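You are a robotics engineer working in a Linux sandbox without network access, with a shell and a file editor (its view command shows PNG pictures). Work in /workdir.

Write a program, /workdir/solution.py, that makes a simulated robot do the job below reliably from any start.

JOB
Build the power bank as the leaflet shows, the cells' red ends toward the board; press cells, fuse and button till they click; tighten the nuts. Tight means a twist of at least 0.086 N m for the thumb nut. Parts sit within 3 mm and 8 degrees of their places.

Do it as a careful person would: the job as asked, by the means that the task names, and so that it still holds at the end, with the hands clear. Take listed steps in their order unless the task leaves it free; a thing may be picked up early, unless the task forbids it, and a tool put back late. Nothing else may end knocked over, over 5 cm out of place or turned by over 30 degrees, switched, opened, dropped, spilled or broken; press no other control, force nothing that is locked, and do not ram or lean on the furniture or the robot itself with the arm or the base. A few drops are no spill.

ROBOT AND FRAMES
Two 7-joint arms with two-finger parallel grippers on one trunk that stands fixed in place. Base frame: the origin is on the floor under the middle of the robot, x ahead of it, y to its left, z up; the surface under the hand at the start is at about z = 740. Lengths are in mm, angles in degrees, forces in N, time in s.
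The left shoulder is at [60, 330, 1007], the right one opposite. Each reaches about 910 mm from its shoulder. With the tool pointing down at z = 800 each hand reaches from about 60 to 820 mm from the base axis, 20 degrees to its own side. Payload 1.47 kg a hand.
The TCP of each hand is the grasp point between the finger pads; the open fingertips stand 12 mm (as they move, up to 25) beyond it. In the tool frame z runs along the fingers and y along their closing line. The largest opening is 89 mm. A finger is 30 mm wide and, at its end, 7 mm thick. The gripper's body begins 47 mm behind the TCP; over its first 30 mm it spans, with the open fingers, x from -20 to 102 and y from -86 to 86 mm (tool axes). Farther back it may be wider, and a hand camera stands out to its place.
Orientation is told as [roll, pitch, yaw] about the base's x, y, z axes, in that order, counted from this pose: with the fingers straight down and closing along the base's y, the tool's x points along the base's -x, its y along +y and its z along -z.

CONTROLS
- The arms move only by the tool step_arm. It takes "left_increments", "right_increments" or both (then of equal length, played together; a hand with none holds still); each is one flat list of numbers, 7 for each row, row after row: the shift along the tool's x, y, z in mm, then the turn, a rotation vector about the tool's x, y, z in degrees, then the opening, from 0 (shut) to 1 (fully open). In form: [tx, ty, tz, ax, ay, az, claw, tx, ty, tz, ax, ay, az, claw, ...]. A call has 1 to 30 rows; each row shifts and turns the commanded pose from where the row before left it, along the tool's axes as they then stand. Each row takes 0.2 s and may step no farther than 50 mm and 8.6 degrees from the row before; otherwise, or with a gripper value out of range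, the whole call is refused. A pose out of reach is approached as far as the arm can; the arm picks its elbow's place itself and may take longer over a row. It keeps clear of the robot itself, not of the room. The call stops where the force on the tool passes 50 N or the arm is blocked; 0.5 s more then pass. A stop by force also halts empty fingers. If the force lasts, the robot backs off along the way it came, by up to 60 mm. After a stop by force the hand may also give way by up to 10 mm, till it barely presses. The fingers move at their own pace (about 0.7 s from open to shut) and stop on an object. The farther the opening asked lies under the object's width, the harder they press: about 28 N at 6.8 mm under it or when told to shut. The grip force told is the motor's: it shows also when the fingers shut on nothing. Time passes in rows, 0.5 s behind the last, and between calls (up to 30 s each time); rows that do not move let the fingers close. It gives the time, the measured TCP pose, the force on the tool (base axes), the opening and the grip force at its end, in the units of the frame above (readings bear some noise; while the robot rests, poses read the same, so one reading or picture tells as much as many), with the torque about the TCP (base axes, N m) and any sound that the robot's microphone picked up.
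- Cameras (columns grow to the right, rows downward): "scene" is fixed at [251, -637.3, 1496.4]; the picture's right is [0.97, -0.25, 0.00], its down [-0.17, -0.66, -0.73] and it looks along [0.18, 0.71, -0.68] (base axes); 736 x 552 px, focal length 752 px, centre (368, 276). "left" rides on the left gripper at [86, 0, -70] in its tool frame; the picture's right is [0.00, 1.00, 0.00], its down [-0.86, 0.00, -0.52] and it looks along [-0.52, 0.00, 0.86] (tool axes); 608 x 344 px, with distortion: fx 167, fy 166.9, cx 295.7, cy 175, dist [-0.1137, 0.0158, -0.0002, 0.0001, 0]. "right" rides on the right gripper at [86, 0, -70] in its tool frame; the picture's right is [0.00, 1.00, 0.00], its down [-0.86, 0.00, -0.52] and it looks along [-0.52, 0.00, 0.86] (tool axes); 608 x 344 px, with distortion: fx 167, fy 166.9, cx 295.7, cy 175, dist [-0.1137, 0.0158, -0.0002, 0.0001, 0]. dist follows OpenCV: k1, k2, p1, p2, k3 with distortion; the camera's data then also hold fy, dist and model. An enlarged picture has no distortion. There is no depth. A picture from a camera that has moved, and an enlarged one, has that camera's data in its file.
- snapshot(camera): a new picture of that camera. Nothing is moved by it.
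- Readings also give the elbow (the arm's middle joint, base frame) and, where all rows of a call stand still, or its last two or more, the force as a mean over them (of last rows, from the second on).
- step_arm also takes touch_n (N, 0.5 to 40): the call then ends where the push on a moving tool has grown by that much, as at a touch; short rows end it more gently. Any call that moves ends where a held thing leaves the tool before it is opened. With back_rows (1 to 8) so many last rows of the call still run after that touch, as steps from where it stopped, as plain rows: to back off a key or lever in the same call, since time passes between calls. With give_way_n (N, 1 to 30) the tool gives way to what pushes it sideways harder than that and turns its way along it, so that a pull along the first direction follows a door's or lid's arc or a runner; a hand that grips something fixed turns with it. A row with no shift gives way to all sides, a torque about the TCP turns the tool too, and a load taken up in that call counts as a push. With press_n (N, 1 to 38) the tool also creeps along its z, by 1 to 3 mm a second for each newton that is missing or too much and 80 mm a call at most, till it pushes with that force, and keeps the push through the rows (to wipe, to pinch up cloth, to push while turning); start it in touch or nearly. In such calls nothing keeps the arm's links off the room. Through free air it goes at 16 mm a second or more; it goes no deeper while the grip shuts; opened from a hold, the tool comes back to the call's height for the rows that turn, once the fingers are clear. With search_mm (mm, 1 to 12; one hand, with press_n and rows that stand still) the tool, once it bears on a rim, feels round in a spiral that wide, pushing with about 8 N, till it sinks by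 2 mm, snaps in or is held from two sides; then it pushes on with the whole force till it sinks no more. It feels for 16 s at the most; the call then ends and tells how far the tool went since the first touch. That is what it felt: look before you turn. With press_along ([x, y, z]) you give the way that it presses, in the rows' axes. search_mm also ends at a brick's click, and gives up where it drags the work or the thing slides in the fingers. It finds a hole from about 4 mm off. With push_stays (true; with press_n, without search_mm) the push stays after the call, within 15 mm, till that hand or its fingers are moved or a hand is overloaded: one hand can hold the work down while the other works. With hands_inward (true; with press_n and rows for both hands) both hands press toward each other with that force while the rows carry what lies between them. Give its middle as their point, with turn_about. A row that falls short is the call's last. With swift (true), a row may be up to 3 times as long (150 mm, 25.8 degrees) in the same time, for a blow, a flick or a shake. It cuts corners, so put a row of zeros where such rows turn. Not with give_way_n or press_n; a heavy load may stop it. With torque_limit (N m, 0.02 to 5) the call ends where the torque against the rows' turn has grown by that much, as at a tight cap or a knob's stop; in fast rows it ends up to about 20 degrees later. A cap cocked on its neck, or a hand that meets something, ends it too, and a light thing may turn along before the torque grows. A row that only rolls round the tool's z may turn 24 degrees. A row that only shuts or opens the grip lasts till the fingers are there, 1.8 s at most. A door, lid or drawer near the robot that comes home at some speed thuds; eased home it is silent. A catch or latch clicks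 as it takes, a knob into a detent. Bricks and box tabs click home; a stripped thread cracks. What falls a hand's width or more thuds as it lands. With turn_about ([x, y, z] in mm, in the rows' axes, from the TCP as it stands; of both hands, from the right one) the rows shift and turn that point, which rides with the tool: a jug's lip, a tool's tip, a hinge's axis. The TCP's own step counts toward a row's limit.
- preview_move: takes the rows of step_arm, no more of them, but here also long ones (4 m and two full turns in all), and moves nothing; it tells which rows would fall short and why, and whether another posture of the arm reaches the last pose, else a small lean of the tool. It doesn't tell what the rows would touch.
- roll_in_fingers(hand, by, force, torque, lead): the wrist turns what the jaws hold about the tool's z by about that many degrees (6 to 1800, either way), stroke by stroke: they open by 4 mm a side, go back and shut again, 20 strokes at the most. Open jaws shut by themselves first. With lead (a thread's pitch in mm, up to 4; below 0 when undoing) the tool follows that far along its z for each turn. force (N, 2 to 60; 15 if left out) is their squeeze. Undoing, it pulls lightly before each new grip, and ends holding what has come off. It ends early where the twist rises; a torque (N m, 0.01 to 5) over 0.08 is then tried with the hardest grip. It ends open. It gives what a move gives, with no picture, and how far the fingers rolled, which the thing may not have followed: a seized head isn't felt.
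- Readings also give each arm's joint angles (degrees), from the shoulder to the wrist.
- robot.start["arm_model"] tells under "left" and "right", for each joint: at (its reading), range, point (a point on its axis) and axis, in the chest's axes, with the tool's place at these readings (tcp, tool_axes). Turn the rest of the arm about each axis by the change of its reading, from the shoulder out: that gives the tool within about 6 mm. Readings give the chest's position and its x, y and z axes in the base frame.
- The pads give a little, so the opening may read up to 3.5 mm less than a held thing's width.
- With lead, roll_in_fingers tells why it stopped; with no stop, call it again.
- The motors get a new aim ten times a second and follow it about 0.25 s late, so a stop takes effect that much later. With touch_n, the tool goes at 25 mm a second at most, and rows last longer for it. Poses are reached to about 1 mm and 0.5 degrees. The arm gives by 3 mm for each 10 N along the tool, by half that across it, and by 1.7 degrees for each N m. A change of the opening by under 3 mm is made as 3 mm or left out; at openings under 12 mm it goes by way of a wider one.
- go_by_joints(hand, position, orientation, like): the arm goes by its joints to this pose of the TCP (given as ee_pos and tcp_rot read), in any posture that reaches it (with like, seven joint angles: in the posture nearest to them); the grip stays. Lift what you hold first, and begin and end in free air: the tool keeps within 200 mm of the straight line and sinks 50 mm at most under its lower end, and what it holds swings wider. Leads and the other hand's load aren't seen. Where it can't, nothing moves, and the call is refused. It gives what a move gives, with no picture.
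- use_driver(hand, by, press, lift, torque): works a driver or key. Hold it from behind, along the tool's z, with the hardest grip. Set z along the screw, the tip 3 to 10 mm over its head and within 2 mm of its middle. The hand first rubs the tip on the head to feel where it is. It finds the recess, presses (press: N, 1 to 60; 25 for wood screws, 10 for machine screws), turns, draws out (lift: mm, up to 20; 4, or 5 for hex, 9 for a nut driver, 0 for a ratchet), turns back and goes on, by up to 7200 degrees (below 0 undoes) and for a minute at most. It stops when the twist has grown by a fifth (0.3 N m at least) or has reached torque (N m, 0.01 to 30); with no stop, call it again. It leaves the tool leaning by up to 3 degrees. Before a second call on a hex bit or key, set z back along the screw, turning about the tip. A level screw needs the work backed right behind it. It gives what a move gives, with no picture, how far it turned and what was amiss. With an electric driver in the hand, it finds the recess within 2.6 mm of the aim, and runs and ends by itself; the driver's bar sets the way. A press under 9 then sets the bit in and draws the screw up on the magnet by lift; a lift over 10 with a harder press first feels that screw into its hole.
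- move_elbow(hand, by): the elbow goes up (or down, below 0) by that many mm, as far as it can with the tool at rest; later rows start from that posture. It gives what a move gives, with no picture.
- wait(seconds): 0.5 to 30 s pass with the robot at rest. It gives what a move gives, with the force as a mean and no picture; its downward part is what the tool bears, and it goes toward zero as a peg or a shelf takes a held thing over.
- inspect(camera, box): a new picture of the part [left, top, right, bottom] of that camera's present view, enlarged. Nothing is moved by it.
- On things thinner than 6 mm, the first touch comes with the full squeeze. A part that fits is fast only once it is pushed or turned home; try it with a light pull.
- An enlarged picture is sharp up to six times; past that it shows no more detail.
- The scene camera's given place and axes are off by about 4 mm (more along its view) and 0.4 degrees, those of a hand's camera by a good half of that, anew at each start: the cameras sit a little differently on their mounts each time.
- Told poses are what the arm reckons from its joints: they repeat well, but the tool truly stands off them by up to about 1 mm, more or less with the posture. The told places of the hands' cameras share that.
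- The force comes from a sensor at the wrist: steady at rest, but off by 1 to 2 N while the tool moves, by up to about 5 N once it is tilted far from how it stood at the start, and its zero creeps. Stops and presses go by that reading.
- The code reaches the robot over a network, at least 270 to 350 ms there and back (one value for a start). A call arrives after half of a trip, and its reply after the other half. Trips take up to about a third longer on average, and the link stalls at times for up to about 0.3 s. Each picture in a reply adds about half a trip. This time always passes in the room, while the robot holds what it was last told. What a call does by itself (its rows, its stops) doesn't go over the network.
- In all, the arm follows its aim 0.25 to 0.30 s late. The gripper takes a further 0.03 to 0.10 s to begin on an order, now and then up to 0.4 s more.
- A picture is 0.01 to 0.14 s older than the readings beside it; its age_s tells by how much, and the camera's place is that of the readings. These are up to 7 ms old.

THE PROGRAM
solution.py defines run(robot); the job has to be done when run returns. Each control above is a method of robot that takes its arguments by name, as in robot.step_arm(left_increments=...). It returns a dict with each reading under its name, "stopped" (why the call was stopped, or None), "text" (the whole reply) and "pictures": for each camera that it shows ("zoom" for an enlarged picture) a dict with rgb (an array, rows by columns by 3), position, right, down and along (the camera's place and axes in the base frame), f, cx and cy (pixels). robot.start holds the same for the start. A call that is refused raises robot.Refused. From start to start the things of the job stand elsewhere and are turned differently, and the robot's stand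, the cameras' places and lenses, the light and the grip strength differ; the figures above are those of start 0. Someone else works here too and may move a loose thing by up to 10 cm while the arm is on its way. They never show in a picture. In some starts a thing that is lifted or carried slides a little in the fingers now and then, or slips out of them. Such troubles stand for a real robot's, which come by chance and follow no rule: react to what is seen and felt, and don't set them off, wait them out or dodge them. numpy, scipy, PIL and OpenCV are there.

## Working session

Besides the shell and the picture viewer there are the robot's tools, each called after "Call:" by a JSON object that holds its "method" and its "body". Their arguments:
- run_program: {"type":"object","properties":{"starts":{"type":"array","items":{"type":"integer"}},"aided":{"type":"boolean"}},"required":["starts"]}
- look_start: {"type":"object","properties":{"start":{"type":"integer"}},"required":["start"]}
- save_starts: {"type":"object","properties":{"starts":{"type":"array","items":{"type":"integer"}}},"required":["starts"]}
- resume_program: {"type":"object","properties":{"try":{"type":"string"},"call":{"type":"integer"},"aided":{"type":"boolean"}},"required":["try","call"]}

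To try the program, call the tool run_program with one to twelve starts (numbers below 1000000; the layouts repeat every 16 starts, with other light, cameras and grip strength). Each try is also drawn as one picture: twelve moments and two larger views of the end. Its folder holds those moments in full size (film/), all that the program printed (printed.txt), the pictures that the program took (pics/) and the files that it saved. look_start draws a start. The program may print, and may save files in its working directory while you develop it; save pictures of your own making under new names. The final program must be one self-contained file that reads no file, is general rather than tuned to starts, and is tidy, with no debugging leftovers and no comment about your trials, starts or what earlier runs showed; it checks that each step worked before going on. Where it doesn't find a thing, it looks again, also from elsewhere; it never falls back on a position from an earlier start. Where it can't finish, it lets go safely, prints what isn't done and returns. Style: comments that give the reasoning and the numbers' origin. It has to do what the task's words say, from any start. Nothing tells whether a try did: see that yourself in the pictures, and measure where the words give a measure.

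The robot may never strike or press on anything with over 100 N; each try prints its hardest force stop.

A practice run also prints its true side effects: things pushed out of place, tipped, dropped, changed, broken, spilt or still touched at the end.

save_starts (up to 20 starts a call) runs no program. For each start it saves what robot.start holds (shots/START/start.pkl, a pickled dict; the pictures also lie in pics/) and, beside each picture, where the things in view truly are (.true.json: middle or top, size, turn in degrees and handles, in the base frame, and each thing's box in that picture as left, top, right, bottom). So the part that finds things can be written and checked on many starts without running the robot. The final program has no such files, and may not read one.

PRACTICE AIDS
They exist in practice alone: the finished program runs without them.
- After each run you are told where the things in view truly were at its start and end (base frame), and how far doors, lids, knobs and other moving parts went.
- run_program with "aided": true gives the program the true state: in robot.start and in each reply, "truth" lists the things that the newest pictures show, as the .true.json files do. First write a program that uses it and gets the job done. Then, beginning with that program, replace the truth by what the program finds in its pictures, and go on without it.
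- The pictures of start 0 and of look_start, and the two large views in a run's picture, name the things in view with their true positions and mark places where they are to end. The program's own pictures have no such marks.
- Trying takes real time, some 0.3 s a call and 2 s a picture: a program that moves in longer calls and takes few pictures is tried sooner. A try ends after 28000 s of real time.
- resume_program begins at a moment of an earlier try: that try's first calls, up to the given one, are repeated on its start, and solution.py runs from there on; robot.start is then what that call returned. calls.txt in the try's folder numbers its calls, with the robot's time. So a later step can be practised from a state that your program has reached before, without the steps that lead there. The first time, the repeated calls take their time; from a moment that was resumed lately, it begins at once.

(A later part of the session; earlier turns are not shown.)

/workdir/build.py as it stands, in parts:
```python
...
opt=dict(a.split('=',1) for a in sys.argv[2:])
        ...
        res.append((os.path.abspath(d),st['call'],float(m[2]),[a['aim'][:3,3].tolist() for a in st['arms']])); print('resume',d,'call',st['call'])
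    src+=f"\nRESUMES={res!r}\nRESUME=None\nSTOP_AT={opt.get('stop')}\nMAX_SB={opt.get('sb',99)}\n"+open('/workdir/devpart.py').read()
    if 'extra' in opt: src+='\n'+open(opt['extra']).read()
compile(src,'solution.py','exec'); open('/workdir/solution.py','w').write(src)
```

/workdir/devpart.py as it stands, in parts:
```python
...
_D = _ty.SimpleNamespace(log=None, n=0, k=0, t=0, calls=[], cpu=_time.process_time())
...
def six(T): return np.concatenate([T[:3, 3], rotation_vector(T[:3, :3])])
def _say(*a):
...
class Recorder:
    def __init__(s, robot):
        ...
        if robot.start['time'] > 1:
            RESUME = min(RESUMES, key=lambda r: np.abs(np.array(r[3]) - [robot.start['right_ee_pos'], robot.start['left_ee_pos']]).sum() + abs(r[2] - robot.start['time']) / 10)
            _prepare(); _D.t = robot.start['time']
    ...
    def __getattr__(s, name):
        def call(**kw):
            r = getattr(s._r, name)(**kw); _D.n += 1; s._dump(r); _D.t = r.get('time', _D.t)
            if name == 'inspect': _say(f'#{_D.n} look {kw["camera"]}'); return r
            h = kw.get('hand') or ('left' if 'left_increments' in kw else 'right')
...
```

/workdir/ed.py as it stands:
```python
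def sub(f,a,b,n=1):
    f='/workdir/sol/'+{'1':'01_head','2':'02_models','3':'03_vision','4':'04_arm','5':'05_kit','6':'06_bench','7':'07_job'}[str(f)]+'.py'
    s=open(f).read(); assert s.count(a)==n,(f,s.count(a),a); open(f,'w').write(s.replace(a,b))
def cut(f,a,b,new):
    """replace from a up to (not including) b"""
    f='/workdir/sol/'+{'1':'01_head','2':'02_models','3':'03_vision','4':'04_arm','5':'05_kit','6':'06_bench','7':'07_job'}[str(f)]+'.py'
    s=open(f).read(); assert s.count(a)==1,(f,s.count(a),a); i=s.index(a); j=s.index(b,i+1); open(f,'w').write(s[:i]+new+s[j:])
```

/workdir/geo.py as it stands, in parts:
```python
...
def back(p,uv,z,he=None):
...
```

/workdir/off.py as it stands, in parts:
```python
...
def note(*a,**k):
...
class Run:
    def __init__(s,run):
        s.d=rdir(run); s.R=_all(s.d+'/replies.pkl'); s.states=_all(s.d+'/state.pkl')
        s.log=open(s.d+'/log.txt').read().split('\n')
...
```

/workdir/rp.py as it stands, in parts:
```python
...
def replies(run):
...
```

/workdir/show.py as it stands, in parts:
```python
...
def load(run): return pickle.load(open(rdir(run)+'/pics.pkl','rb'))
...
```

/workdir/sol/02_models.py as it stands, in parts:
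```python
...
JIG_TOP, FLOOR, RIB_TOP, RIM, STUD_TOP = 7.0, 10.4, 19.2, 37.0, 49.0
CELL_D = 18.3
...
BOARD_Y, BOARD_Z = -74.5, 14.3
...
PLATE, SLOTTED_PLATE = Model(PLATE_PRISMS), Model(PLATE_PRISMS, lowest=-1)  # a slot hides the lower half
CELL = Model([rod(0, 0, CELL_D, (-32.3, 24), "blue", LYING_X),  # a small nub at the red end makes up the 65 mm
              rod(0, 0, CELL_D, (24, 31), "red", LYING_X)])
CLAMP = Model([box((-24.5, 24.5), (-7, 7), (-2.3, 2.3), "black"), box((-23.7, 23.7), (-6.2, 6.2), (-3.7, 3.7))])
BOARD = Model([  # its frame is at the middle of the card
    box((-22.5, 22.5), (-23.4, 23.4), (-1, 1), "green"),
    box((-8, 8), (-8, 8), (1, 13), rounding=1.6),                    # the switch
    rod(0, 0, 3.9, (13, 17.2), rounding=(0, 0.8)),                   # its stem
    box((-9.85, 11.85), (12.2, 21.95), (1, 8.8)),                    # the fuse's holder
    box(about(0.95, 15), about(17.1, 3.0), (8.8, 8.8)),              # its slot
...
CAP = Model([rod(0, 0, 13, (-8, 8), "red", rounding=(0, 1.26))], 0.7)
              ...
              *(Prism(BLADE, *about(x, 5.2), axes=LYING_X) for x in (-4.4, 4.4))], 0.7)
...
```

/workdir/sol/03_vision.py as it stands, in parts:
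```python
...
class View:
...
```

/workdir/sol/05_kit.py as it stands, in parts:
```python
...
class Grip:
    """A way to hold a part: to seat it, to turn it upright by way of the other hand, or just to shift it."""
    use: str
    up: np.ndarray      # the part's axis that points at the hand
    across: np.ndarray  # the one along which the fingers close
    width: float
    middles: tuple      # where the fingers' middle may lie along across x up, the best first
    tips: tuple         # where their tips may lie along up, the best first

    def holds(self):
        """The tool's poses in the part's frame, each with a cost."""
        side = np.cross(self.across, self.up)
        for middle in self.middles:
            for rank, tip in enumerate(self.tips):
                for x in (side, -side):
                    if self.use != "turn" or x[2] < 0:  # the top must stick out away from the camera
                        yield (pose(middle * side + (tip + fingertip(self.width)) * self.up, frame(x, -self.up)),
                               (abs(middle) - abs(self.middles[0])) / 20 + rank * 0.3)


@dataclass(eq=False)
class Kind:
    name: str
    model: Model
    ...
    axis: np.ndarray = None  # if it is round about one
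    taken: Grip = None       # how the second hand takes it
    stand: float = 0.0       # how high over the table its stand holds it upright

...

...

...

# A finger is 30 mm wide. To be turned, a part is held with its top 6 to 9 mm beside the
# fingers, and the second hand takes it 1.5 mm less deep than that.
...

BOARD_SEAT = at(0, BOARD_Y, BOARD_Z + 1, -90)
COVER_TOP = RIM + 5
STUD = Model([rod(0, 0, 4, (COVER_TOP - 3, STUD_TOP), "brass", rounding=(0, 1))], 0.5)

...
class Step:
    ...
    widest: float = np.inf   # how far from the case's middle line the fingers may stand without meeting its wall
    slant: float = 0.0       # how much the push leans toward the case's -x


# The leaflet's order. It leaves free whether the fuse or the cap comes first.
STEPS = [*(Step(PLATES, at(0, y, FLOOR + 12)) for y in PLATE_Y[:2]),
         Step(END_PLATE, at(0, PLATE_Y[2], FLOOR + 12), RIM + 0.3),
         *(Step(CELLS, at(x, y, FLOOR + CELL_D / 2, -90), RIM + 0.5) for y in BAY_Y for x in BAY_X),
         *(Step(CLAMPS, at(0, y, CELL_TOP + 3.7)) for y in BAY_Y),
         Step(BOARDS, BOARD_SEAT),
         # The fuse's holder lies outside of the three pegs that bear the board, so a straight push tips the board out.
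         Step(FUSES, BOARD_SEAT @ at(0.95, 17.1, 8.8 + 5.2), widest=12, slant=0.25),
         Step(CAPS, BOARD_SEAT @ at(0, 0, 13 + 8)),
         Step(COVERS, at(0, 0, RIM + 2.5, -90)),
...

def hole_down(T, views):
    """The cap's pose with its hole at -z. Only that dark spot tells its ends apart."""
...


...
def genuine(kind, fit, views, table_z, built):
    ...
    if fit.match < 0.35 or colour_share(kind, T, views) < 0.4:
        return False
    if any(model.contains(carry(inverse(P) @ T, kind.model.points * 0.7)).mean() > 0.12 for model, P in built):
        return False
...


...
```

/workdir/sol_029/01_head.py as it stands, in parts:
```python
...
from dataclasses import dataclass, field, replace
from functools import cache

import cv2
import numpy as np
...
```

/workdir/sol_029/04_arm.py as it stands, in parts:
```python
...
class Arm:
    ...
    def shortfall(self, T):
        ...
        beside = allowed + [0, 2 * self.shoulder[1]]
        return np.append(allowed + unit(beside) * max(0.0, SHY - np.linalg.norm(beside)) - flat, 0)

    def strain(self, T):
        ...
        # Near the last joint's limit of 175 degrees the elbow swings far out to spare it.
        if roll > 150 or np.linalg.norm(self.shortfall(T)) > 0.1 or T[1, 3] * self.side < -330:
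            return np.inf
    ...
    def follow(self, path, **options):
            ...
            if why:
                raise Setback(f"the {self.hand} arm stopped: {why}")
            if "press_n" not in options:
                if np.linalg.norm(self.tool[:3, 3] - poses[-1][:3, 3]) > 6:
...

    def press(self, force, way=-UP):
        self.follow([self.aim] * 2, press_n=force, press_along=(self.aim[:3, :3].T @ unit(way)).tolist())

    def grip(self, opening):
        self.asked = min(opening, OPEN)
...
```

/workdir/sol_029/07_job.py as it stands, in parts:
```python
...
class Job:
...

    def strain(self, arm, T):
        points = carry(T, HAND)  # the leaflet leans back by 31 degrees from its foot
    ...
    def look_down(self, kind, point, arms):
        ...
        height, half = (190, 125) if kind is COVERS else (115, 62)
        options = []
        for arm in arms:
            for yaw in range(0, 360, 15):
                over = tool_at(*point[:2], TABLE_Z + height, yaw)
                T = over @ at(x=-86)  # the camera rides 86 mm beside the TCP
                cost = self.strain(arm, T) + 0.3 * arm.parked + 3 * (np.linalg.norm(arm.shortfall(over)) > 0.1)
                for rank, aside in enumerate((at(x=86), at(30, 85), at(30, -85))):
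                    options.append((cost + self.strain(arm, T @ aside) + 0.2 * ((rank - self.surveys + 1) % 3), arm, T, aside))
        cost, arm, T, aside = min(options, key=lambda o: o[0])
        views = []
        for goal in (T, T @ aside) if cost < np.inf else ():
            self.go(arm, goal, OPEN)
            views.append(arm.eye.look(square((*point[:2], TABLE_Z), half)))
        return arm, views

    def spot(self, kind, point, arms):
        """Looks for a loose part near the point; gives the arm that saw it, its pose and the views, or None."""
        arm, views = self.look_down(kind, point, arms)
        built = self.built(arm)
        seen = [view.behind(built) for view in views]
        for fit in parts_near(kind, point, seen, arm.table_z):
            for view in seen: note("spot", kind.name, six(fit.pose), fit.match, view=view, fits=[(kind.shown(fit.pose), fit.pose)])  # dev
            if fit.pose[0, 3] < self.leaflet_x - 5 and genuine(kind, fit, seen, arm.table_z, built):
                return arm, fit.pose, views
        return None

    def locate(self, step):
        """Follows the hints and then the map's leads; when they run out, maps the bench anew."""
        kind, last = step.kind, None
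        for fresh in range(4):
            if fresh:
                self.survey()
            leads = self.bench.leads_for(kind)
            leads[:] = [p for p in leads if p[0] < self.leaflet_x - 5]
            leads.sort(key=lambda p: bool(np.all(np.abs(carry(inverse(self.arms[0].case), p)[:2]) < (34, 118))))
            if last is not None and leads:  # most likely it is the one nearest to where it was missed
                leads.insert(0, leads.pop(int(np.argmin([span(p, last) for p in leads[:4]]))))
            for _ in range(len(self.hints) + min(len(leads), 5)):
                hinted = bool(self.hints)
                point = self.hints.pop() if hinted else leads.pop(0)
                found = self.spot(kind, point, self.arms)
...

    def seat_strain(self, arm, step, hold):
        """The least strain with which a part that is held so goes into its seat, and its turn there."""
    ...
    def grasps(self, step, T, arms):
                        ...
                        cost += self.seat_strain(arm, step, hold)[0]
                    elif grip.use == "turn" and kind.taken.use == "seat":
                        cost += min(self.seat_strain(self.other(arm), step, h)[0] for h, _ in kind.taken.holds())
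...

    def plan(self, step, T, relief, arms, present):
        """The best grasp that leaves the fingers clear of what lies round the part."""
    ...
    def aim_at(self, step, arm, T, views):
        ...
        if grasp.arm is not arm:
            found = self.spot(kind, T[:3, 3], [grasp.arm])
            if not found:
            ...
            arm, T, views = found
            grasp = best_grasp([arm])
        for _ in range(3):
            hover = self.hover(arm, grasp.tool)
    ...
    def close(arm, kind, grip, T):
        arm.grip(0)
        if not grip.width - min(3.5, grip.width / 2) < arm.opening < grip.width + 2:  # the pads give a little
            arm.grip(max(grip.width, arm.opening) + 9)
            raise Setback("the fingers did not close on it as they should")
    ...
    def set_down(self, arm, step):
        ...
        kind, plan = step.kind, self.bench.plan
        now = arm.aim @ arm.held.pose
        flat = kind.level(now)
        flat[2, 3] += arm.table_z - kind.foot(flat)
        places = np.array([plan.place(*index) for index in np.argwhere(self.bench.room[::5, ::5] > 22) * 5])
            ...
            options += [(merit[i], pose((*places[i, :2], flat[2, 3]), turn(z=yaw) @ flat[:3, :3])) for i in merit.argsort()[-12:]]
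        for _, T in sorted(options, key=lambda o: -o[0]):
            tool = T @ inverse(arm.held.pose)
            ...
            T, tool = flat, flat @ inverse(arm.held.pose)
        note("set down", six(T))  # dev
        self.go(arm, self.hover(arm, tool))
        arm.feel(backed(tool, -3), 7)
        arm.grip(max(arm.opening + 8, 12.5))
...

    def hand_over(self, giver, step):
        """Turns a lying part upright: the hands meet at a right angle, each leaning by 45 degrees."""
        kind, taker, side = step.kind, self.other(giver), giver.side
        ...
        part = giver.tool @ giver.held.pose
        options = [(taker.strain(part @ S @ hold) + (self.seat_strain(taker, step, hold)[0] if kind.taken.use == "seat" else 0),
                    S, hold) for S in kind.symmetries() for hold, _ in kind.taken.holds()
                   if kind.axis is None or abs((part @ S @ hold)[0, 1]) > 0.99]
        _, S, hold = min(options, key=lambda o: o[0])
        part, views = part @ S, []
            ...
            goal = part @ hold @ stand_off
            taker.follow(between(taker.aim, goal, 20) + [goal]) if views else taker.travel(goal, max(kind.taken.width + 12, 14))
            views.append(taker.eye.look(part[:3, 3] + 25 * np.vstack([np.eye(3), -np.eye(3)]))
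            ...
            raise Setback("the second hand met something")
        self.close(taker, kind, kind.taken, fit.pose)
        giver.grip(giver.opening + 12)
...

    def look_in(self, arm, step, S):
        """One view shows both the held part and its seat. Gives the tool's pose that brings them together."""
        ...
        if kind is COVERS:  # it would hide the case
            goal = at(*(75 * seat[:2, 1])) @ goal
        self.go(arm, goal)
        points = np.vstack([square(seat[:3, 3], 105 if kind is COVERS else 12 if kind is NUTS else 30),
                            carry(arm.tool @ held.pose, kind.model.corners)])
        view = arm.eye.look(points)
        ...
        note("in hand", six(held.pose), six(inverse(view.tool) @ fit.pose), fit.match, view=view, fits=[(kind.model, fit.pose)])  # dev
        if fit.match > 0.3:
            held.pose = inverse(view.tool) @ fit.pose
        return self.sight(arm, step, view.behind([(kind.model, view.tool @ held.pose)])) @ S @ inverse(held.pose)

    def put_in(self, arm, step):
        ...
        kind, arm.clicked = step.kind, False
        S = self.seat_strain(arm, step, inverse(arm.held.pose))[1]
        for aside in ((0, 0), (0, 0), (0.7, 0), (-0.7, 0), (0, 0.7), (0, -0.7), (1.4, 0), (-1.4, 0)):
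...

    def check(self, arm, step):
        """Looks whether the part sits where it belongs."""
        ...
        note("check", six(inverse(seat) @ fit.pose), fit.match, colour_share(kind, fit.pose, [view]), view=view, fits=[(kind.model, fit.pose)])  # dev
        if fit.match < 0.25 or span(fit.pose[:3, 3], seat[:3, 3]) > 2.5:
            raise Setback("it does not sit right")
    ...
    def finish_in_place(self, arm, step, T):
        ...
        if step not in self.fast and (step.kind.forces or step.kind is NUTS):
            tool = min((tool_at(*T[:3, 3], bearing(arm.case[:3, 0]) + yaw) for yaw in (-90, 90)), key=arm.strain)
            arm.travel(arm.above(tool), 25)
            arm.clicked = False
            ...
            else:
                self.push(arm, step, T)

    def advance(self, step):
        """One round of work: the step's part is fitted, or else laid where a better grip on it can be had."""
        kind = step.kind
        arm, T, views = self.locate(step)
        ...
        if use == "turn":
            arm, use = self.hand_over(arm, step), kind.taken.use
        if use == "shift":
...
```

```bash
cd /workdir; python3 - <<'E'
from ed import *
# ---- arm
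cut(4,'''            if why:
                raise Setback(f"the {self.hand} arm stopped''','        return False\n','''            if why and "search_mm" not in options:
                raise Setback(f"the {self.hand} arm stopped: {why}")
            miss = self.tool[:3, 3] - poses[-1][:3, 3]
            if "press_n" not in options and np.linalg.norm(miss) > 12:
                raise Setback(f"the {self.hand} arm fell short")
            if "press_n" not in options and np.linalg.norm(miss) < 2.5:
                # The reading has its jitter and the commanded pose its drift: the truth lies between.
                self.aim = nudged(poses[-1], np.append(miss, rotation_vector(self.tool[:3, :3] @ poses[-1][:3, :3].T)) / 2)
''')
cut(4,'    def press(self','    def grip(self','''    def press(self, force, path=None, **options):
        """Pushes along the fingers. The loaded arm bends away from its shoulder, so the push is aimed a little back."""
        way = self.aim[:3, 2] - 0.12 * unit(self.wrist(self.aim) * [1, 1, 0]) * (path is None)
        self.follow(path or [self.aim] * 2, press_n=force, press_along=(self.aim[:3, :3].T @ unit(way)).tolist(), **options)

''')
# ---- kit
cut(5,'''    use: str
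''','@dataclass(eq=False)\nclass Kind','''    use: str
    up: np.ndarray      # the part's axis that points at the hand
    across: np.ndarray  # the one along which the fingers close
    width: float
    middles: tuple      # where the fingers' middle may lie along across x up, the best first
    tips: tuple         # where their tips may lie along up, the best first
    then: "Grip" = None  # how the other hand takes over a part that is turned
    aside: float = 0.0  # where the middle of the width lies along across

    def holds(self):
        """The tool's poses in the part's frame, each with a cost."""
        side = np.cross(self.across, self.up)
        for middle in self.middles:
            for rank, tip in enumerate(self.tips):
                place = middle * side + (tip + fingertip(self.width)) * self.up + self.aside * self.across
                for x in (side, -side):
                    if self.then is None or x @ self.then.up < 0:  # the other hand comes from the side without a camera
                        yield pose(place, frame(x, -self.up)), (abs(middle) - abs(self.middles[0])) / 20 + rank * 0.3


''')
sub(5,'''    taken: Grip = None       # how the second hand takes it
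''','')
cut(5,'''# A finger is 30 mm wide.''','BOARD_SEAT =','''def skew_grip(model, up, across, tip):
    """A grip, good enough for shifting, over the part's whole extent in any direction."""
    extent = model.corners @ across
    return Grip("shift", up, across, np.ptp(extent), both_ways(6, 11), (tip,), aside=(extent.min() + extent.max()) / 2)


def plate_kind(tip):
    seat = Grip("seat", UP, Y, 3.1, (0,), (tip,))
    return Kind("contact plate", PLATE, "green", [Rest(UP, X, 49, 5, ground="wood"), Rest(Y, X, 49, 24)],
                [seat, Grip("turn", Y, X, 49, (-11,), (-0.8,), seat), Grip("shift", Y, X, 49, both_ways(10, 20), (-0.8,)),
                 Grip("shift", Y, UP, 24, both_ways(10, 20, 30), (-0.8,))], 2, 3.0, stand=3.0)


# A finger is 30 mm wide. To be turned, a part is held so that it sticks out beside the fingers
# by 5 to 9 mm, and the other hand takes it 1.5 mm less deep than that. A round part that has
# fallen upside down is turned twice: first onto its side, then upright.
PLATES = plate_kind(5.5)
END_PLATE = plate_kind(8.5)  # the fingers don't fit between the case's corner posts, so they stay over its rim
CELLS = Kind("cell", CELL, "blue", [Rest(UP, X, 60, 18)],
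             [Grip("seat", UP, Y, CELL_D, both_ways(6, 12), (-2.8, -1.4)),
              Grip("shift", UP, Y, CELL_D, (18, -18, 26, -26), (-2.8, -1.4)),
              Grip("shift", UP, X, 64.8, both_ways(10), (-3, 0))], 1, 4.0, (14, 22, 30, 36), X)
CLAMPS = Kind("cell clamp", CLAMP, "grey", [Rest(UP, X, 49, 14)],
              [Grip("seat", UP, Y, 14, both_ways(5), (-2.2,)),
               Grip("shift", UP, Y, 14, both_ways(12, 20, 28), (-2.2, 0)),
               Grip("shift", UP, X, 49, both_ways(8, 15), (-2.2, 0))], 2, 2.5)
BOARDS = Kind("circuit board", BOARD, "green", [Rest(UP, X, 46, 46)],
              [Grip("seat", UP, X, 16, (4,), (5.5,))], 1, 2.0)  # by the switch, clear of the fuse's holder
FUSE_SEAT = Grip("seat", UP, X, 19, (11,), (0.5,))  # the fingers stand aside, clear of the case's wall
FUSES = Kind("fuse", FUSE, "orange", [Rest(Y, X, 19, 11)],
             [FUSE_SEAT, Grip("turn", Y, X, 19, (-16,), (-1.8,), FUSE_SEAT),
              Grip("shift", Y, X, 19, both_ways(7, 14), (-1.8, 0)),
              *(skew_grip(FUSE, Y, turn(y=angle) @ X, -1.8) for angle in range(30, 180, 30))], 2, 8.0, (14, 22, 30, 36))
CAP_SEAT = Grip("seat", UP, Y, 13, (0,), (1,))
CAPS = Kind("button cap", CAP, "red", [Rest(X, UP, 16, 13), Rest(UP, X, 13, 13, True)],
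            [CAP_SEAT, Grip("shift", UP, Y, 13, both_ways(6, 11), (1,)),
             Grip("turn", X, Y, 13, (15.5,), (-4, -2), CAP_SEAT), Grip("shift", X, Y, 13, both_ways(8, 15), (-4, -2)),
             Grip("shift", X, UP, 16, both_ways(8, 14), (-4, 1)),
             Grip("turn", -UP, Y, 13, (13.5,), (-4, 0), Grip("shift", X, UP, 16, (0,), (2.8,))),
             Grip("shift", -UP, Y, 13, both_ways(6), (-4, 1))], 24, 2.8, (10, 16, 24), UP)
COVERS = Kind("cover", COVER, "clear", [Rest(UP, X, 224, 56)],
              [Grip("seat", UP, Y, 56, both_ways(15, 30), (-1.5,))], 1, 2.5, stand=14.0)
NUTS = Kind("thumb nut", NUT, "brass", [Rest(UP, X, 16, 16, True), Rest(X, UP, 11, 16)],
            [Grip("seat", UP, Y, 15.8, (0,), (-2.5, 0)), Grip("shift", UP, Y, 15.8, (6, -6, 11, -11), (-2.5, 2)),
             Grip("turn", X, Y, 15.8, (14.8,), (-4.5, -2), Grip("shift", UP, Y, 15.8, (0,), (1.6,))),
             Grip("shift", X, Y, 15.8, both_ways(8, 14), (-4.5, -2)), Grip("shift", X, UP, 11, both_ways(8, 14), (-4.5, 0)),
             Grip("turn", -UP, Y, 15.8, (13.5,), (-4,), Grip("shift", X, UP, 11, (0,), (2.8,))),
             Grip("shift", -UP, Y, 15.8, both_ways(6), (-4, -1))], 24, 5.2, axis=UP)  # its thread starts 4 mm over its seat

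''')
cut(5,'''    slant: float''','\n\n\n# The leaflet','''    inset: float = 0.0       # how far toward the case's -x the shut fingers push on it, to clear the wall''')
cut(5,'''         # The fuse's holder lies outside''','         Step(CAPS','''         Step(FUSES, BOARD_SEAT @ at(0.95, 17.1, 8.8 + 5.2), widest=12, inset=3),
''')
sub(5,'''COVER_TOP = RIM + 5
''','''# The fuse's holder lies outside of the pegs that bear the board. So under a push the board tips about the line
# along two pegs' shoulders (this frame's y axis), till a corner meets the floor at about 10 degrees.
BOARD_HINGE, BOARD_TIP = at(11.6, -76.2, BOARD_Z, -25.9), 10
COVER_TOP = RIM + 5
''')
sub(5,'''def hole_down(''','''def near_seat(kind, seat, views, table_z):
    """The fit of a part that may stand in this seat, though not yet home."""
    half = kind.slack / 2
    T, _ = search(kind.shown(seat), around(raised(seat, half), (2, 2, half + 1, 0, 0, 0), (0.7,) * 6), views, 0.8)
    return measure(kind, T, views, table_z)


def hole_down(''')
# ---- job
cut(7,'    def strain(self, arm, T):','    def go(','''    def intrusion(self, T):
        """How far the hand comes too near to the leaflet, which leans back by 31 degrees from its foot."""
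        points = carry(T, HAND)
        return max(0.0, (points[:, 0] - (self.leaflet_x - 8 + 0.55 * (points[:, 2] - TABLE_Z))).max())

    def strain(self, arm, T):
        return np.inf if self.intrusion(T) else arm.strain(T)

''')
cut(7,'''        options = []
        for arm in arms:
            for yaw in range(0, 360, 15):''','    def seat_strain','''        options = []
        for arm, yaw, short in product(arms, range(0, 360, 15), (0, 40, 80)):
            over = tool_at(*point[:2], TABLE_Z + height, yaw)
            T = at(*(-short * unit(arm.wrist(over) * [1, 1, 0]))) @ over @ at(x=-86)  # the camera rides 86 mm aside
            cost = self.strain(arm, T) + 0.3 * arm.parked + 3 * arm.shortfall(over).any() + short / 20
            for rank, aside in enumerate((at(x=86), at(30, 85), at(30, -85))):
                options.append((cost + self.strain(arm, T @ aside) + 0.2 * ((rank - self.surveys + 1) % 3), arm, T, aside))
        cost, arm, T, aside = min(options, key=lambda o: o[0])
        views = []
        for goal in (T, T @ aside) if cost < np.inf else ():
            self.go(arm, goal, OPEN)
            views.append(arm.eye.look(square((*point[:2], TABLE_Z), half)))
        return arm, views

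    def spot(self, step, point, arms):
        """Looks for a loose part near the point; gives the arm that saw it, its pose and the views, or None."""
        kind = step.kind
        arm, views = self.look_down(kind, point, arms)
        built, seat = self.built(arm), arm.case @ step.seat
        seen = [view.behind(built) for view in views]
        fits = parts_near(kind, point, seen, arm.table_z)
        if seen and span(point, seat[:3, 3]) < 25:
            fits = sorted([near_seat(kind, seat, seen, arm.table_z), *fits],
                          key=lambda fit: span(fit.pose[:3, 3], point) / 100 - fit.match)
        for fit in fits:
            for view in seen: note("spot", kind.name, six(fit.pose), fit.match, view=view, fits=[(kind.shown(fit.pose), fit.pose)])  # dev
            if fit.pose[0, 3] < self.leaflet_x - 5 and genuine(kind, fit, seen, arm.table_z, built):
                return arm, fit.pose, views
        return None

    def locate(self, step):
        """Follows the hints and then the map's leads; when they run out, maps the bench anew."""
        case, last = self.arms[0].case, None
        for fresh in range(4):
            if fresh:
                self.survey()
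            leads = self.bench.leads_for(step.kind)
            leads[:] = sorted((p for p in leads if p[0] < self.leaflet_x - 5), key=lambda p: over_case(case, p, 6))
            if last is not None and leads:  # most likely it is the one nearest to where it was missed
                leads.insert(0, leads.pop(int(np.argmin([span(p, last) for p in leads[:4]]))))
            if last is not None and over_case(case, last, 20):  # the map shows little of what has fallen in there
                self.hints = [last]
            for _ in range(len(self.hints) + min(len(leads), 5)):
                point = self.hints.pop() if self.hints else leads.pop(0)
                found = self.spot(step, point, self.arms)
                if found:
                    leads[:] = [p for p in leads if span(p, found[1][:3, 3]) > 15]
                    return found
                last = point if last is None else last
                if not fresh:
                    break
        raise Stuck(f"no {step.kind.name} was found")

''')
cut(7,'''                    elif grip.use == "turn" and kind.taken''','    def plan(self','''                    elif grip.then and grip.then.use == "seat":
                        cost += min(self.seat_strain(self.other(arm), step, h)[0] for h, _ in grip.then.holds())
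                    # Any grip will do to shift a part to where a better one can be had.
                    use = "shift" if cost == np.inf else grip.use
                    cost = (0.5 if cost == np.inf else cost) + 4 * (use == "shift")
                    for P in parts:
                        tool, lean = self.leaning(arm, P, hold, grip.width)
                        total = cost + self.strain(arm, tool) + lean
                        if total < np.inf and (use == "shift" or not lean):
                            yield Grasp(total, arm, replace(grip, use=use), tool, 0, P)

    def leaning(self, arm, part, hold, width):
        """Out of an upright tool's range, or near the leaflet, it leans about the part. Gives its pose and a cost."""
        tool, tip = part @ hold, fingertip(width)
        shift = arm.shortfall(tool) - 2.3 * self.intrusion(tool) * X  # the wrist gives way 2.3 times as far as the hand
        if not 0 < np.linalg.norm(shift) < 100:
            return tool, 0.0
        angle = np.degrees(np.arcsin((np.linalg.norm(shift) + 3) / (WRIST + tip)))
        pivot = at(x=np.clip(inverse(hold)[0, 3], -13, 13), z=tip)
        leant = nudged(tool @ pivot, np.array([0, 0, 0, *(angle * unit(np.cross(UP, shift)))])) @ inverse(pivot)
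        corners = [(x, y, tip) for x in (-15, 15) for y in (-width / 2 - 10, width / 2 + 10)]
        leant = raised(leant, max(0.0, arm.table_z + 0.5 - carry(leant, corners)[:, 2].min()))
        lost = carry(leant @ pivot, [(0, -width / 2, 0), (0, width / 2, 0)])[:, 2].max() - (tool @ pivot)[2, 3]
        return leant, 0.1 + angle / 20 + 0.7 * lost  # a finger that stays higher has less of the part to hold

''')
cut(7,'''            found = self.spot(kind, T[:3, 3], [grasp.arm])''','''            grasp = best_grasp([arm])
            off =''','''            arm, T, views = self.spot(step, T[:3, 3], [grasp.arm]) or (grasp.arm, T, views)
            grasp = best_grasp([arm])
        for _ in range(3):
            hover = self.hover(arm, grasp.tool)
            self.go(arm, hover, grasp.opening)
            views = views[:2] + [arm.eye.look(np.vstack([carry(T, kind.model.corners), square(T[:3, 3], 30)]))]
            seen = [view.behind(self.built(arm)) for view in views]
            T = measure(kind, T, seen, arm.table_z).pose
            # The told poses differ a little from posture to posture, and the part may just have been moved:
            # so the last view has the last word.
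            fit = refine(kind.shown(T), T, seen[-1:], (1, 1, 0.05, 0.05, 0.05, 0.3))
            note("measure", six(T), six(fit.pose), fit.match, colour_share(kind, fit.pose, seen[-1:]), view=seen[-1], fits=[(kind.shown(T), fit.pose)])  # dev
            if fit.match < 0.25 or (fit.match < 0.6 and colour_share(kind, fit.pose, seen[-1:]) < 0.3):
                raise Setback("it is no longer where it was")
            T = fit.pose
''')
sub(7,'''        if not grip.width - min(3.5, grip.width / 2) < arm.opening < grip.width + 2:  # the pads give a little
''','''        # The pads give a little, and a part that is only shifted may turn between them.
        if not grip.width - min(7 if grip.use == "shift" else 3.5, grip.width / 2) < arm.opening < grip.width + 2:
''')
sub(7,'''        now = arm.aim @ arm.held.pose
        flat = kind.level(now)
''','''        flat = kind.level(pose(arm.aim[:3, 3], swivel(arm.aim[:3, 2], -UP) @ arm.aim[:3, :3]) @ arm.held.pose)
''')
cut(7,'''        for _, T in sorted(options, key=lambda o: -o[0]):''','''        note("set down"''','''        places = [T for _, T in sorted(options, key=lambda o: -o[0]) if self.strain(arm, T @ inverse(arm.held.pose)) < 1]
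        if not places:
            raise Stuck(f"there is no free place for the {kind.name}")
        T = next((T for T in places if any(g.grip.use != "shift" and g.cost < 1.5 for g in self.grasps(step, T, self.arms))),
                 places[0])
        tool = T @ inverse(arm.held.pose)
''')
sub(7,"arm.feel(backed(tool, -3), 7)","arm.feel(backed(tool, -3), 12)")
sub(7,'''    def hand_over(self, giver, step):
        """Turns a lying part upright: the hands meet at a right angle, each leaning by 45 degrees."""''','''    def hand_over(self, giver, step, grip):
        """Gives a part a quarter turn: the hands meet at a right angle, each leaning by 45 degrees."""''')
cut(7,'''        options = [(taker.strain(part @ S @ hold)''','        _, S, hold = min','''        options = [(taker.strain(part @ S @ hold) + (self.seat_strain(taker, step, hold)[0] if grip.use == "seat" else 0),
                    S, hold) for S in kind.symmetries() for hold, _ in grip.holds()
                   if carry(S, grip.up) @ grip.up > 0.99 and abs(carry(S, grip.across) @ grip.across) > 0.99]
''')
sub(7,"max(kind.taken.width + 12, 14)","grip.width + 12")
sub(7,"self.close(taker, kind, kind.taken, fit.pose)","self.close(taker, kind, grip, fit.pose)")
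sub(7,"arm, use = self.hand_over(arm, step), kind.taken.use","arm, use = self.hand_over(arm, step, grasp.grip.then), grasp.grip.then.use")
sub(7,'''            goal = at(*(75 * seat[:2, 1])) @ goal
''','''            goal = at(*(75 * seat[:2, 1])) @ goal
        elif not over_case(arm.case, arm.aim[:3, 3], 45):
            self.go(arm, self.beside_case(arm, goal))
''')
sub(7,'''        if fit.match > 0.3:
            held.pose = inverse(view.tool) @ fit.pose
''','''        if fit.match < 0.2:
            raise Setback("it has turned in the fingers")
        held.pose = inverse(view.tool) @ fit.pose
''')
sub(7,'''    def look_in(self''','''    def beside_case(self, arm, goal):
        """A place level with goal but over the table, so that what slips on the way there does not fall into the case."""
        here, there = (carry(inverse(arm.case), T[:3, 3]) for T in (arm.aim, goal))
        ways = [at(*(arm.case[:3, 0] * (x - there[0]))) @ goal for x in np.copysign(65, here[0]) * np.array([1, -1])]
        return next((T for T in ways if self.strain(arm, T) < np.inf), goal)

    def look_in(self''')
cut(7,'''        S = self.seat_strain(arm, step, inverse(arm.held.pose))[1]''','    def check(self','''        hold = inverse(arm.held.pose)
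        S = self.seat_strain(arm, step, hold)[1]
        if kind is NUTS:  # with the wrist wound up for a long first stroke
            S = min(kind.symmetries(), key=lambda S: abs(arm.roll(arm.case @ step.seat @ S @ hold) - 120 * arm.side))
        for aside in ((0, 0), (0, 0), (0.7, 0), (-0.7, 0), (0, 0.7), (0, -0.7), (1.4, 0), (-1.4, 0)):
            home = self.look_in(arm, step, S) @ at(*aside)
            end = raised(home, max(-2.0, arm.case[2, 3] + step.lowest_tip + fingertip(arm.opening) - home[2, 3]))
            arm.follow(between(arm.aim, raised(home, arm.left(home) - 4), 20))
            arm.feel(end, kind.slack + 10)
            note("lowered", arm.left(home), (inverse(home) @ arm.tool)[:3, 3])  # dev
            if kind is NUTS and arm.left(home) > kind.slack:  # it stands on the stud's tip
                arm.press(6, search_mm=2)
            if min(arm.left(home), arm.left(end)) > (1.0 if step.lowest_tip else kind.slack):
                continue
            if kind is FUSES:
                self.lean_with_board(arm)
            # The fuse and the cap would topple if they were let go before they are in.
            if kind not in (FUSES, CAPS) or self.click(arm, step) or (kind is FUSES and -5 < arm.left(home) < 2.5):
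                return home @ arm.held.pose
        raise Setback("it would not go into its seat")

    @staticmethod
    def lean_with_board(arm):
        """Follows the board as it tips, so that the fuse stays in line with its holder."""
        hinge = arm.case @ BOARD_HINGE
        arm.follow([hinge @ pose(axes=turn(y=angle)) @ inverse(hinge) @ arm.aim for angle in np.linspace(2, BOARD_TIP, 5)])

    def click(self, arm, step):
        """Pushes harder and harder till the part clicks, then eases off. Tells whether it did."""
        for force in step.kind.forces:
            if not arm.clicked:
                arm.press(force)
        arm.press(2)
        if arm.clicked:
            self.fast.add(step)
        return arm.clicked

    def over_seat(self, arm, point):
        """The tool at this point, closing across the case, whichever way round is nearer."""
        return min((tool_at(*point, bearing(arm.case[:3, 0]) + yaw) for yaw in (-90, 90)),
                   key=lambda T: arm.strain(T) + abs(wrap(tool_yaw(T) - tool_yaw(arm.aim))) / 90)

    def push(self, arm, step, T):
        """Pushes a part that lies in its seat home with the shut fingertips; if it won't go, a little further along."""
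        height = carry(T, step.kind.model.corners)[:, 2].max() + fingertip(0)
        top = self.over_seat(arm, (*(T[:2, 3] - step.inset * arm.case[:2, 0]), height))
        arm.follow(between(arm.aim, raised(arm.aim, max(1.0, 35 - arm.left(top))), 14))
        arm.grip(0)
        for along in (0, 6, -6):
            arm.move(raised(top @ at(x=along), 12 if along else arm.left(top) - 2))
            if arm.feel(raised(top @ at(x=along), -4), 11) > step.kind.slack + 4:
                break
            if self.click(arm, step):
                return
        raise Setback("it did not click")

    def tighten(self, arm, step):
        """A margin over the 0.086 N m asked. The thread is M4, 0.7 mm a turn, so six turns take the nut home."""
        if arm.held:  # till its thread has caught, it falls off as soon as it is let go
            arm.press(4, [arm.aim @ at(yaw=angle) for angle in range(8, 241, 8)])
        arm.held = None
        for _ in range(2):
            reply = self.robot.roll_in_fingers(hand=arm.hand, by=1500, lead=0.7, torque=0.12)
            arm.read(reply)
            arm.aim, arm.asked = arm.tool, arm.opening
            if reply["stopped"]:
                if "torque asked" in reply["stopped"]:
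                    return self.fast.add(step)
                break
        raise Setback("it did not come tight")

''')
sub(7,"span(fit.pose[:3, 3], seat[:3, 3]) > 2.5","span(fit.pose[:3, 3], seat[:3, 3]) > (3.5 if kind is NUTS else 2.5)")
sub(7,'''            tool = min((tool_at(*T[:3, 3], bearing(arm.case[:3, 0]) + yaw) for yaw in (-90, 90)), key=arm.strain)
''','''            tool = self.over_seat(arm, T[:3, 3])
''')
sub(7,'''            self.push(arm, step, T)
        self.check(arm, step)
''','''            self.push(arm, step, T)
        if kind.forces and step not in self.fast:
            raise Setback("it did not click")
        self.check(arm, step)
''')
sub(1,"from functools import cache\n","from functools import cache\nfrom itertools import product\n")
sub(4,'''        return np.append(allowed + unit(beside) * max(0.0, SHY - np.linalg.norm(beside)) - flat, 0)''',
'''        return np.append(allowed + unit(beside) * max(0.0, SHY - np.linalg.norm(beside)) - flat, 0).round(1)''')
sub(4,"np.linalg.norm(self.shortfall(T)) > 0.1","self.shortfall(T).any()")
E
grep -n "taken\|slant" sol/*.py; python3 build.py dev && echo ok
```

```text
sol/01_head.py:7:that was moved, has slid or has fallen is found and taken again.
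sol/01_head.py:26:    """A step did not work out; the part is to be looked for and taken again."""
sol/02_models.py:88:# The kit's measures, taken from enlarged pictures of its parts. The case's frame
sol/03_vision.py:130:        # Each place is taken from the view that looks at it most nearly from above.
ok
```

```bash
cd /workdir; python3 - <<'E'
s=open('devpart.py').read()
s=s.replace("_D.t = r.get('time', _D.t)\n","_D.t = r.get('time', _D.t); _D.last = r\n            if _D.t > T_MAX and not getattr(_D, 'over', 0): _D.over = 1; raise Stuck('dev: time')\n")
s+='''if ONLY: STEPS[:] = [STEPS[i] for i in ONLY]
def _variant(n):
    for k in range(100):
        try: _os.mkdir(f'/tmp/variant_{RUN_ID}_{k}'); return k % n
        except FileExistsError: pass
'''
open('devpart.py','w').write(s)
s=open('build.py').read()
s=s.replace("MAX_SB={opt.get('sb',99)}\\n\"","MAX_SB={opt.get('sb',99)}\\nT_MAX={opt.get('tmax',2400)}\\nONLY=[{opt.get('only','')}]\\nRUN_ID={int(__import__('time').time())}\\n\"")
open('build.py','w').write(s)
E
cat > x30.py <<'E'
def _truth(arm, tag):
    v = arm.eye.look(square(carry(arm.case @ BOARD_SEAT, (0, 0, 10)), 35))
    note('pic ' + tag, view=v)
    for t in _D.last.get('truth', []):
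        if any(k in str(t.get('name')) for k in ('fuse', 'board', 'case')): _say('  TRUTH', tag, {k: v for k, v in t.items() if k not in ('box', 'size', 'handles')})
    if arm.held: _say('  EXPECT', (arm.tool @ arm.held.pose)[:3, 3])
_lean = Job.lean_with_board
def _lean2(arm):
    if not hasattr(_D, 'V'): _D.V = _variant(12)
    V = _D.V % 4
    _say('VARIANT', _D.V, V); _truth(arm, 'touch')
    if V in (0, 1): _lean(arm)
    if V == 2: arm.follow(between(arm.aim, at(*(3.5 * (arm.case @ BOARD_HINGE)[:3, 0] - 0.8 * UP)) @ arm.aim, 1))
    if V < 3: _truth(arm, 'leant')
Job.lean_with_board = staticmethod(_lean2)
_click = Job.click
def _click2(self, arm, step):
    if step.kind is not FUSES or not arm.held: return _click(self, arm, step)
    for force in step.kind.forces:
        if not arm.clicked:
            arm.press(force, **({'give_way_n': 1.5} if _D.V % 2 else {})); _truth(arm, f'F{force}')
    arm.press(2)
    if arm.clicked: self.fast.add(step)
    return arm.clicked
Job.click = _click2
def _tighten(self, arm, step):
    if arm.held: arm.press(4, [arm.aim @ at(yaw=angle) for angle in range(8, 241, 8)])
    arm.held = None
    reply = self.robot.roll_in_fingers(hand=arm.hand, by=300, lead=0.7, torque=0.12)
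    arm.read(reply); arm.aim, arm.asked = arm.tool, arm.opening
    if reply['stopped']: raise Setback('did not start: ' + reply['stopped'])
    self.fast.add(step)
Job.tighten = _tighten
_collar = collar_down
def collar_down(T, views):
    T = _collar(T, views)
    if getattr(_D, 'V', 9) < 3 and not getattr(_D, 'flipped', 0) and T[2, 2] > 0.7: return T @ pose(axes=turn(x=180))
    return T
_hand_over = Job.hand_over
def _ho(self, giver, step, grip):
    if step.kind is NUTS: _D.flipped = 1
    return _hand_over(self, giver, step, grip)
Job.hand_over = _ho
E
python3 build.py dev only=9,10,12,13,14,15 sb=5 tmax=900 extra=x30.py; tail -60 solution.py | head -22
```

```text
    for a, d in zip(job.arms, st['arms']):
        for k in ('aim', 'asked', 'case', 'table_z', 'parked'): setattr(a, k, d[k])
    job.done, job.surveys, job.leaflet_x = STEPS[:st['done']], st['surveys'], st['leaflet_x']
    views = []
    for png, f, c, told, tool, hand in [s['views'] for s in _states if s['views']][-1]:
        p = dict(rgb=cv2.imdecode(png, 1), f=f, cx=c[0] + .5, cy=c[1] + .5, position=told[:3, 3], right=told[:3, 0], down=told[:3, 1], along=told[:3, 2])
        views.append(View(p, job.arms[hand == 'left'].eye, tool, OPEN))
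    job.bench = Bench(views); job.bench.leads = st['leads']; job.find_kit = lambda: None
def dev_setback():
    _D.sb = getattr(_D, 'sb', 0) + 1
    if _D.sb > MAX_SB: raise Stuck('dev: too many setbacks')
if ONLY: STEPS[:] = [STEPS[i] for i in ONLY]
def _variant(n):
    for k in range(100):
        try: _os.mkdir(f'/tmp/variant_{RUN_ID}_{k}'); return k % n
        except FileExistsError: pass

def _truth(arm, tag):
    v = arm.eye.look(square(carry(arm.case @ BOARD_SEAT, (0, 0, 10)), 35))
    note('pic ' + tag, view=v)
    for t in _D.last.get('truth', []):
        if any(k in str(t.get('name')) for k in ('fuse', 'board', 'case')): _say('  TRUTH', tag, {k: v for k, v in t.items() if k not in ('box', 'size', 'handles')})
```

```bash
cd /workdir; python3 - <<'E'
import glob,pickle,re
tab={}
for d in sorted(glob.glob('runs/*')):
    m=re.search(r'start(\d+)',d)
    try: r=pickle.load(open(d+'/replies.pkl','rb'))
    except Exception: continue
    if r['time']<1: tab[int(m[1])]=list(r['left_ee_pos'])+list(r['right_ee_pos'])
print(tab.keys()); print({k:tab[k] for k in list(tab)[:3]})
order=[33,39,32,36,37,38,34,42,27,28,29,31]
print([k for k in order if k not in tab])
s=open('x30.py').read()
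s=f"_TAB={[tab[k] for k in order]!r}\n"+s.replace("_variant(12)","int(np.abs(np.array(_TAB) - [*arm.robot.start['left_ee_pos'], *arm.robot.start['right_ee_pos']]).sum(1).argmin())")
open('x30.py','w').write(s)
E
python3 build.py dev only=9,10,12,13,14,15 sb=5 tmax=900 extra=x30.py
```

```text
dict_keys([0, 2, 17, 19, 22, 26, 27, 28, 29, 31, 3, 7, 32, 33, 34, 36, 37, 38, 39, 42])
{0: [388.4, 251.8, 1070.5, 386.3, -64.8, 1074.6], 2: [436.4, 153.2, 1007.1, 384.4, -257.6, 1061.2], 17: [380.9, 90.5, 1091.9, 436.7, -262.7, 1096.1]}
[]
```

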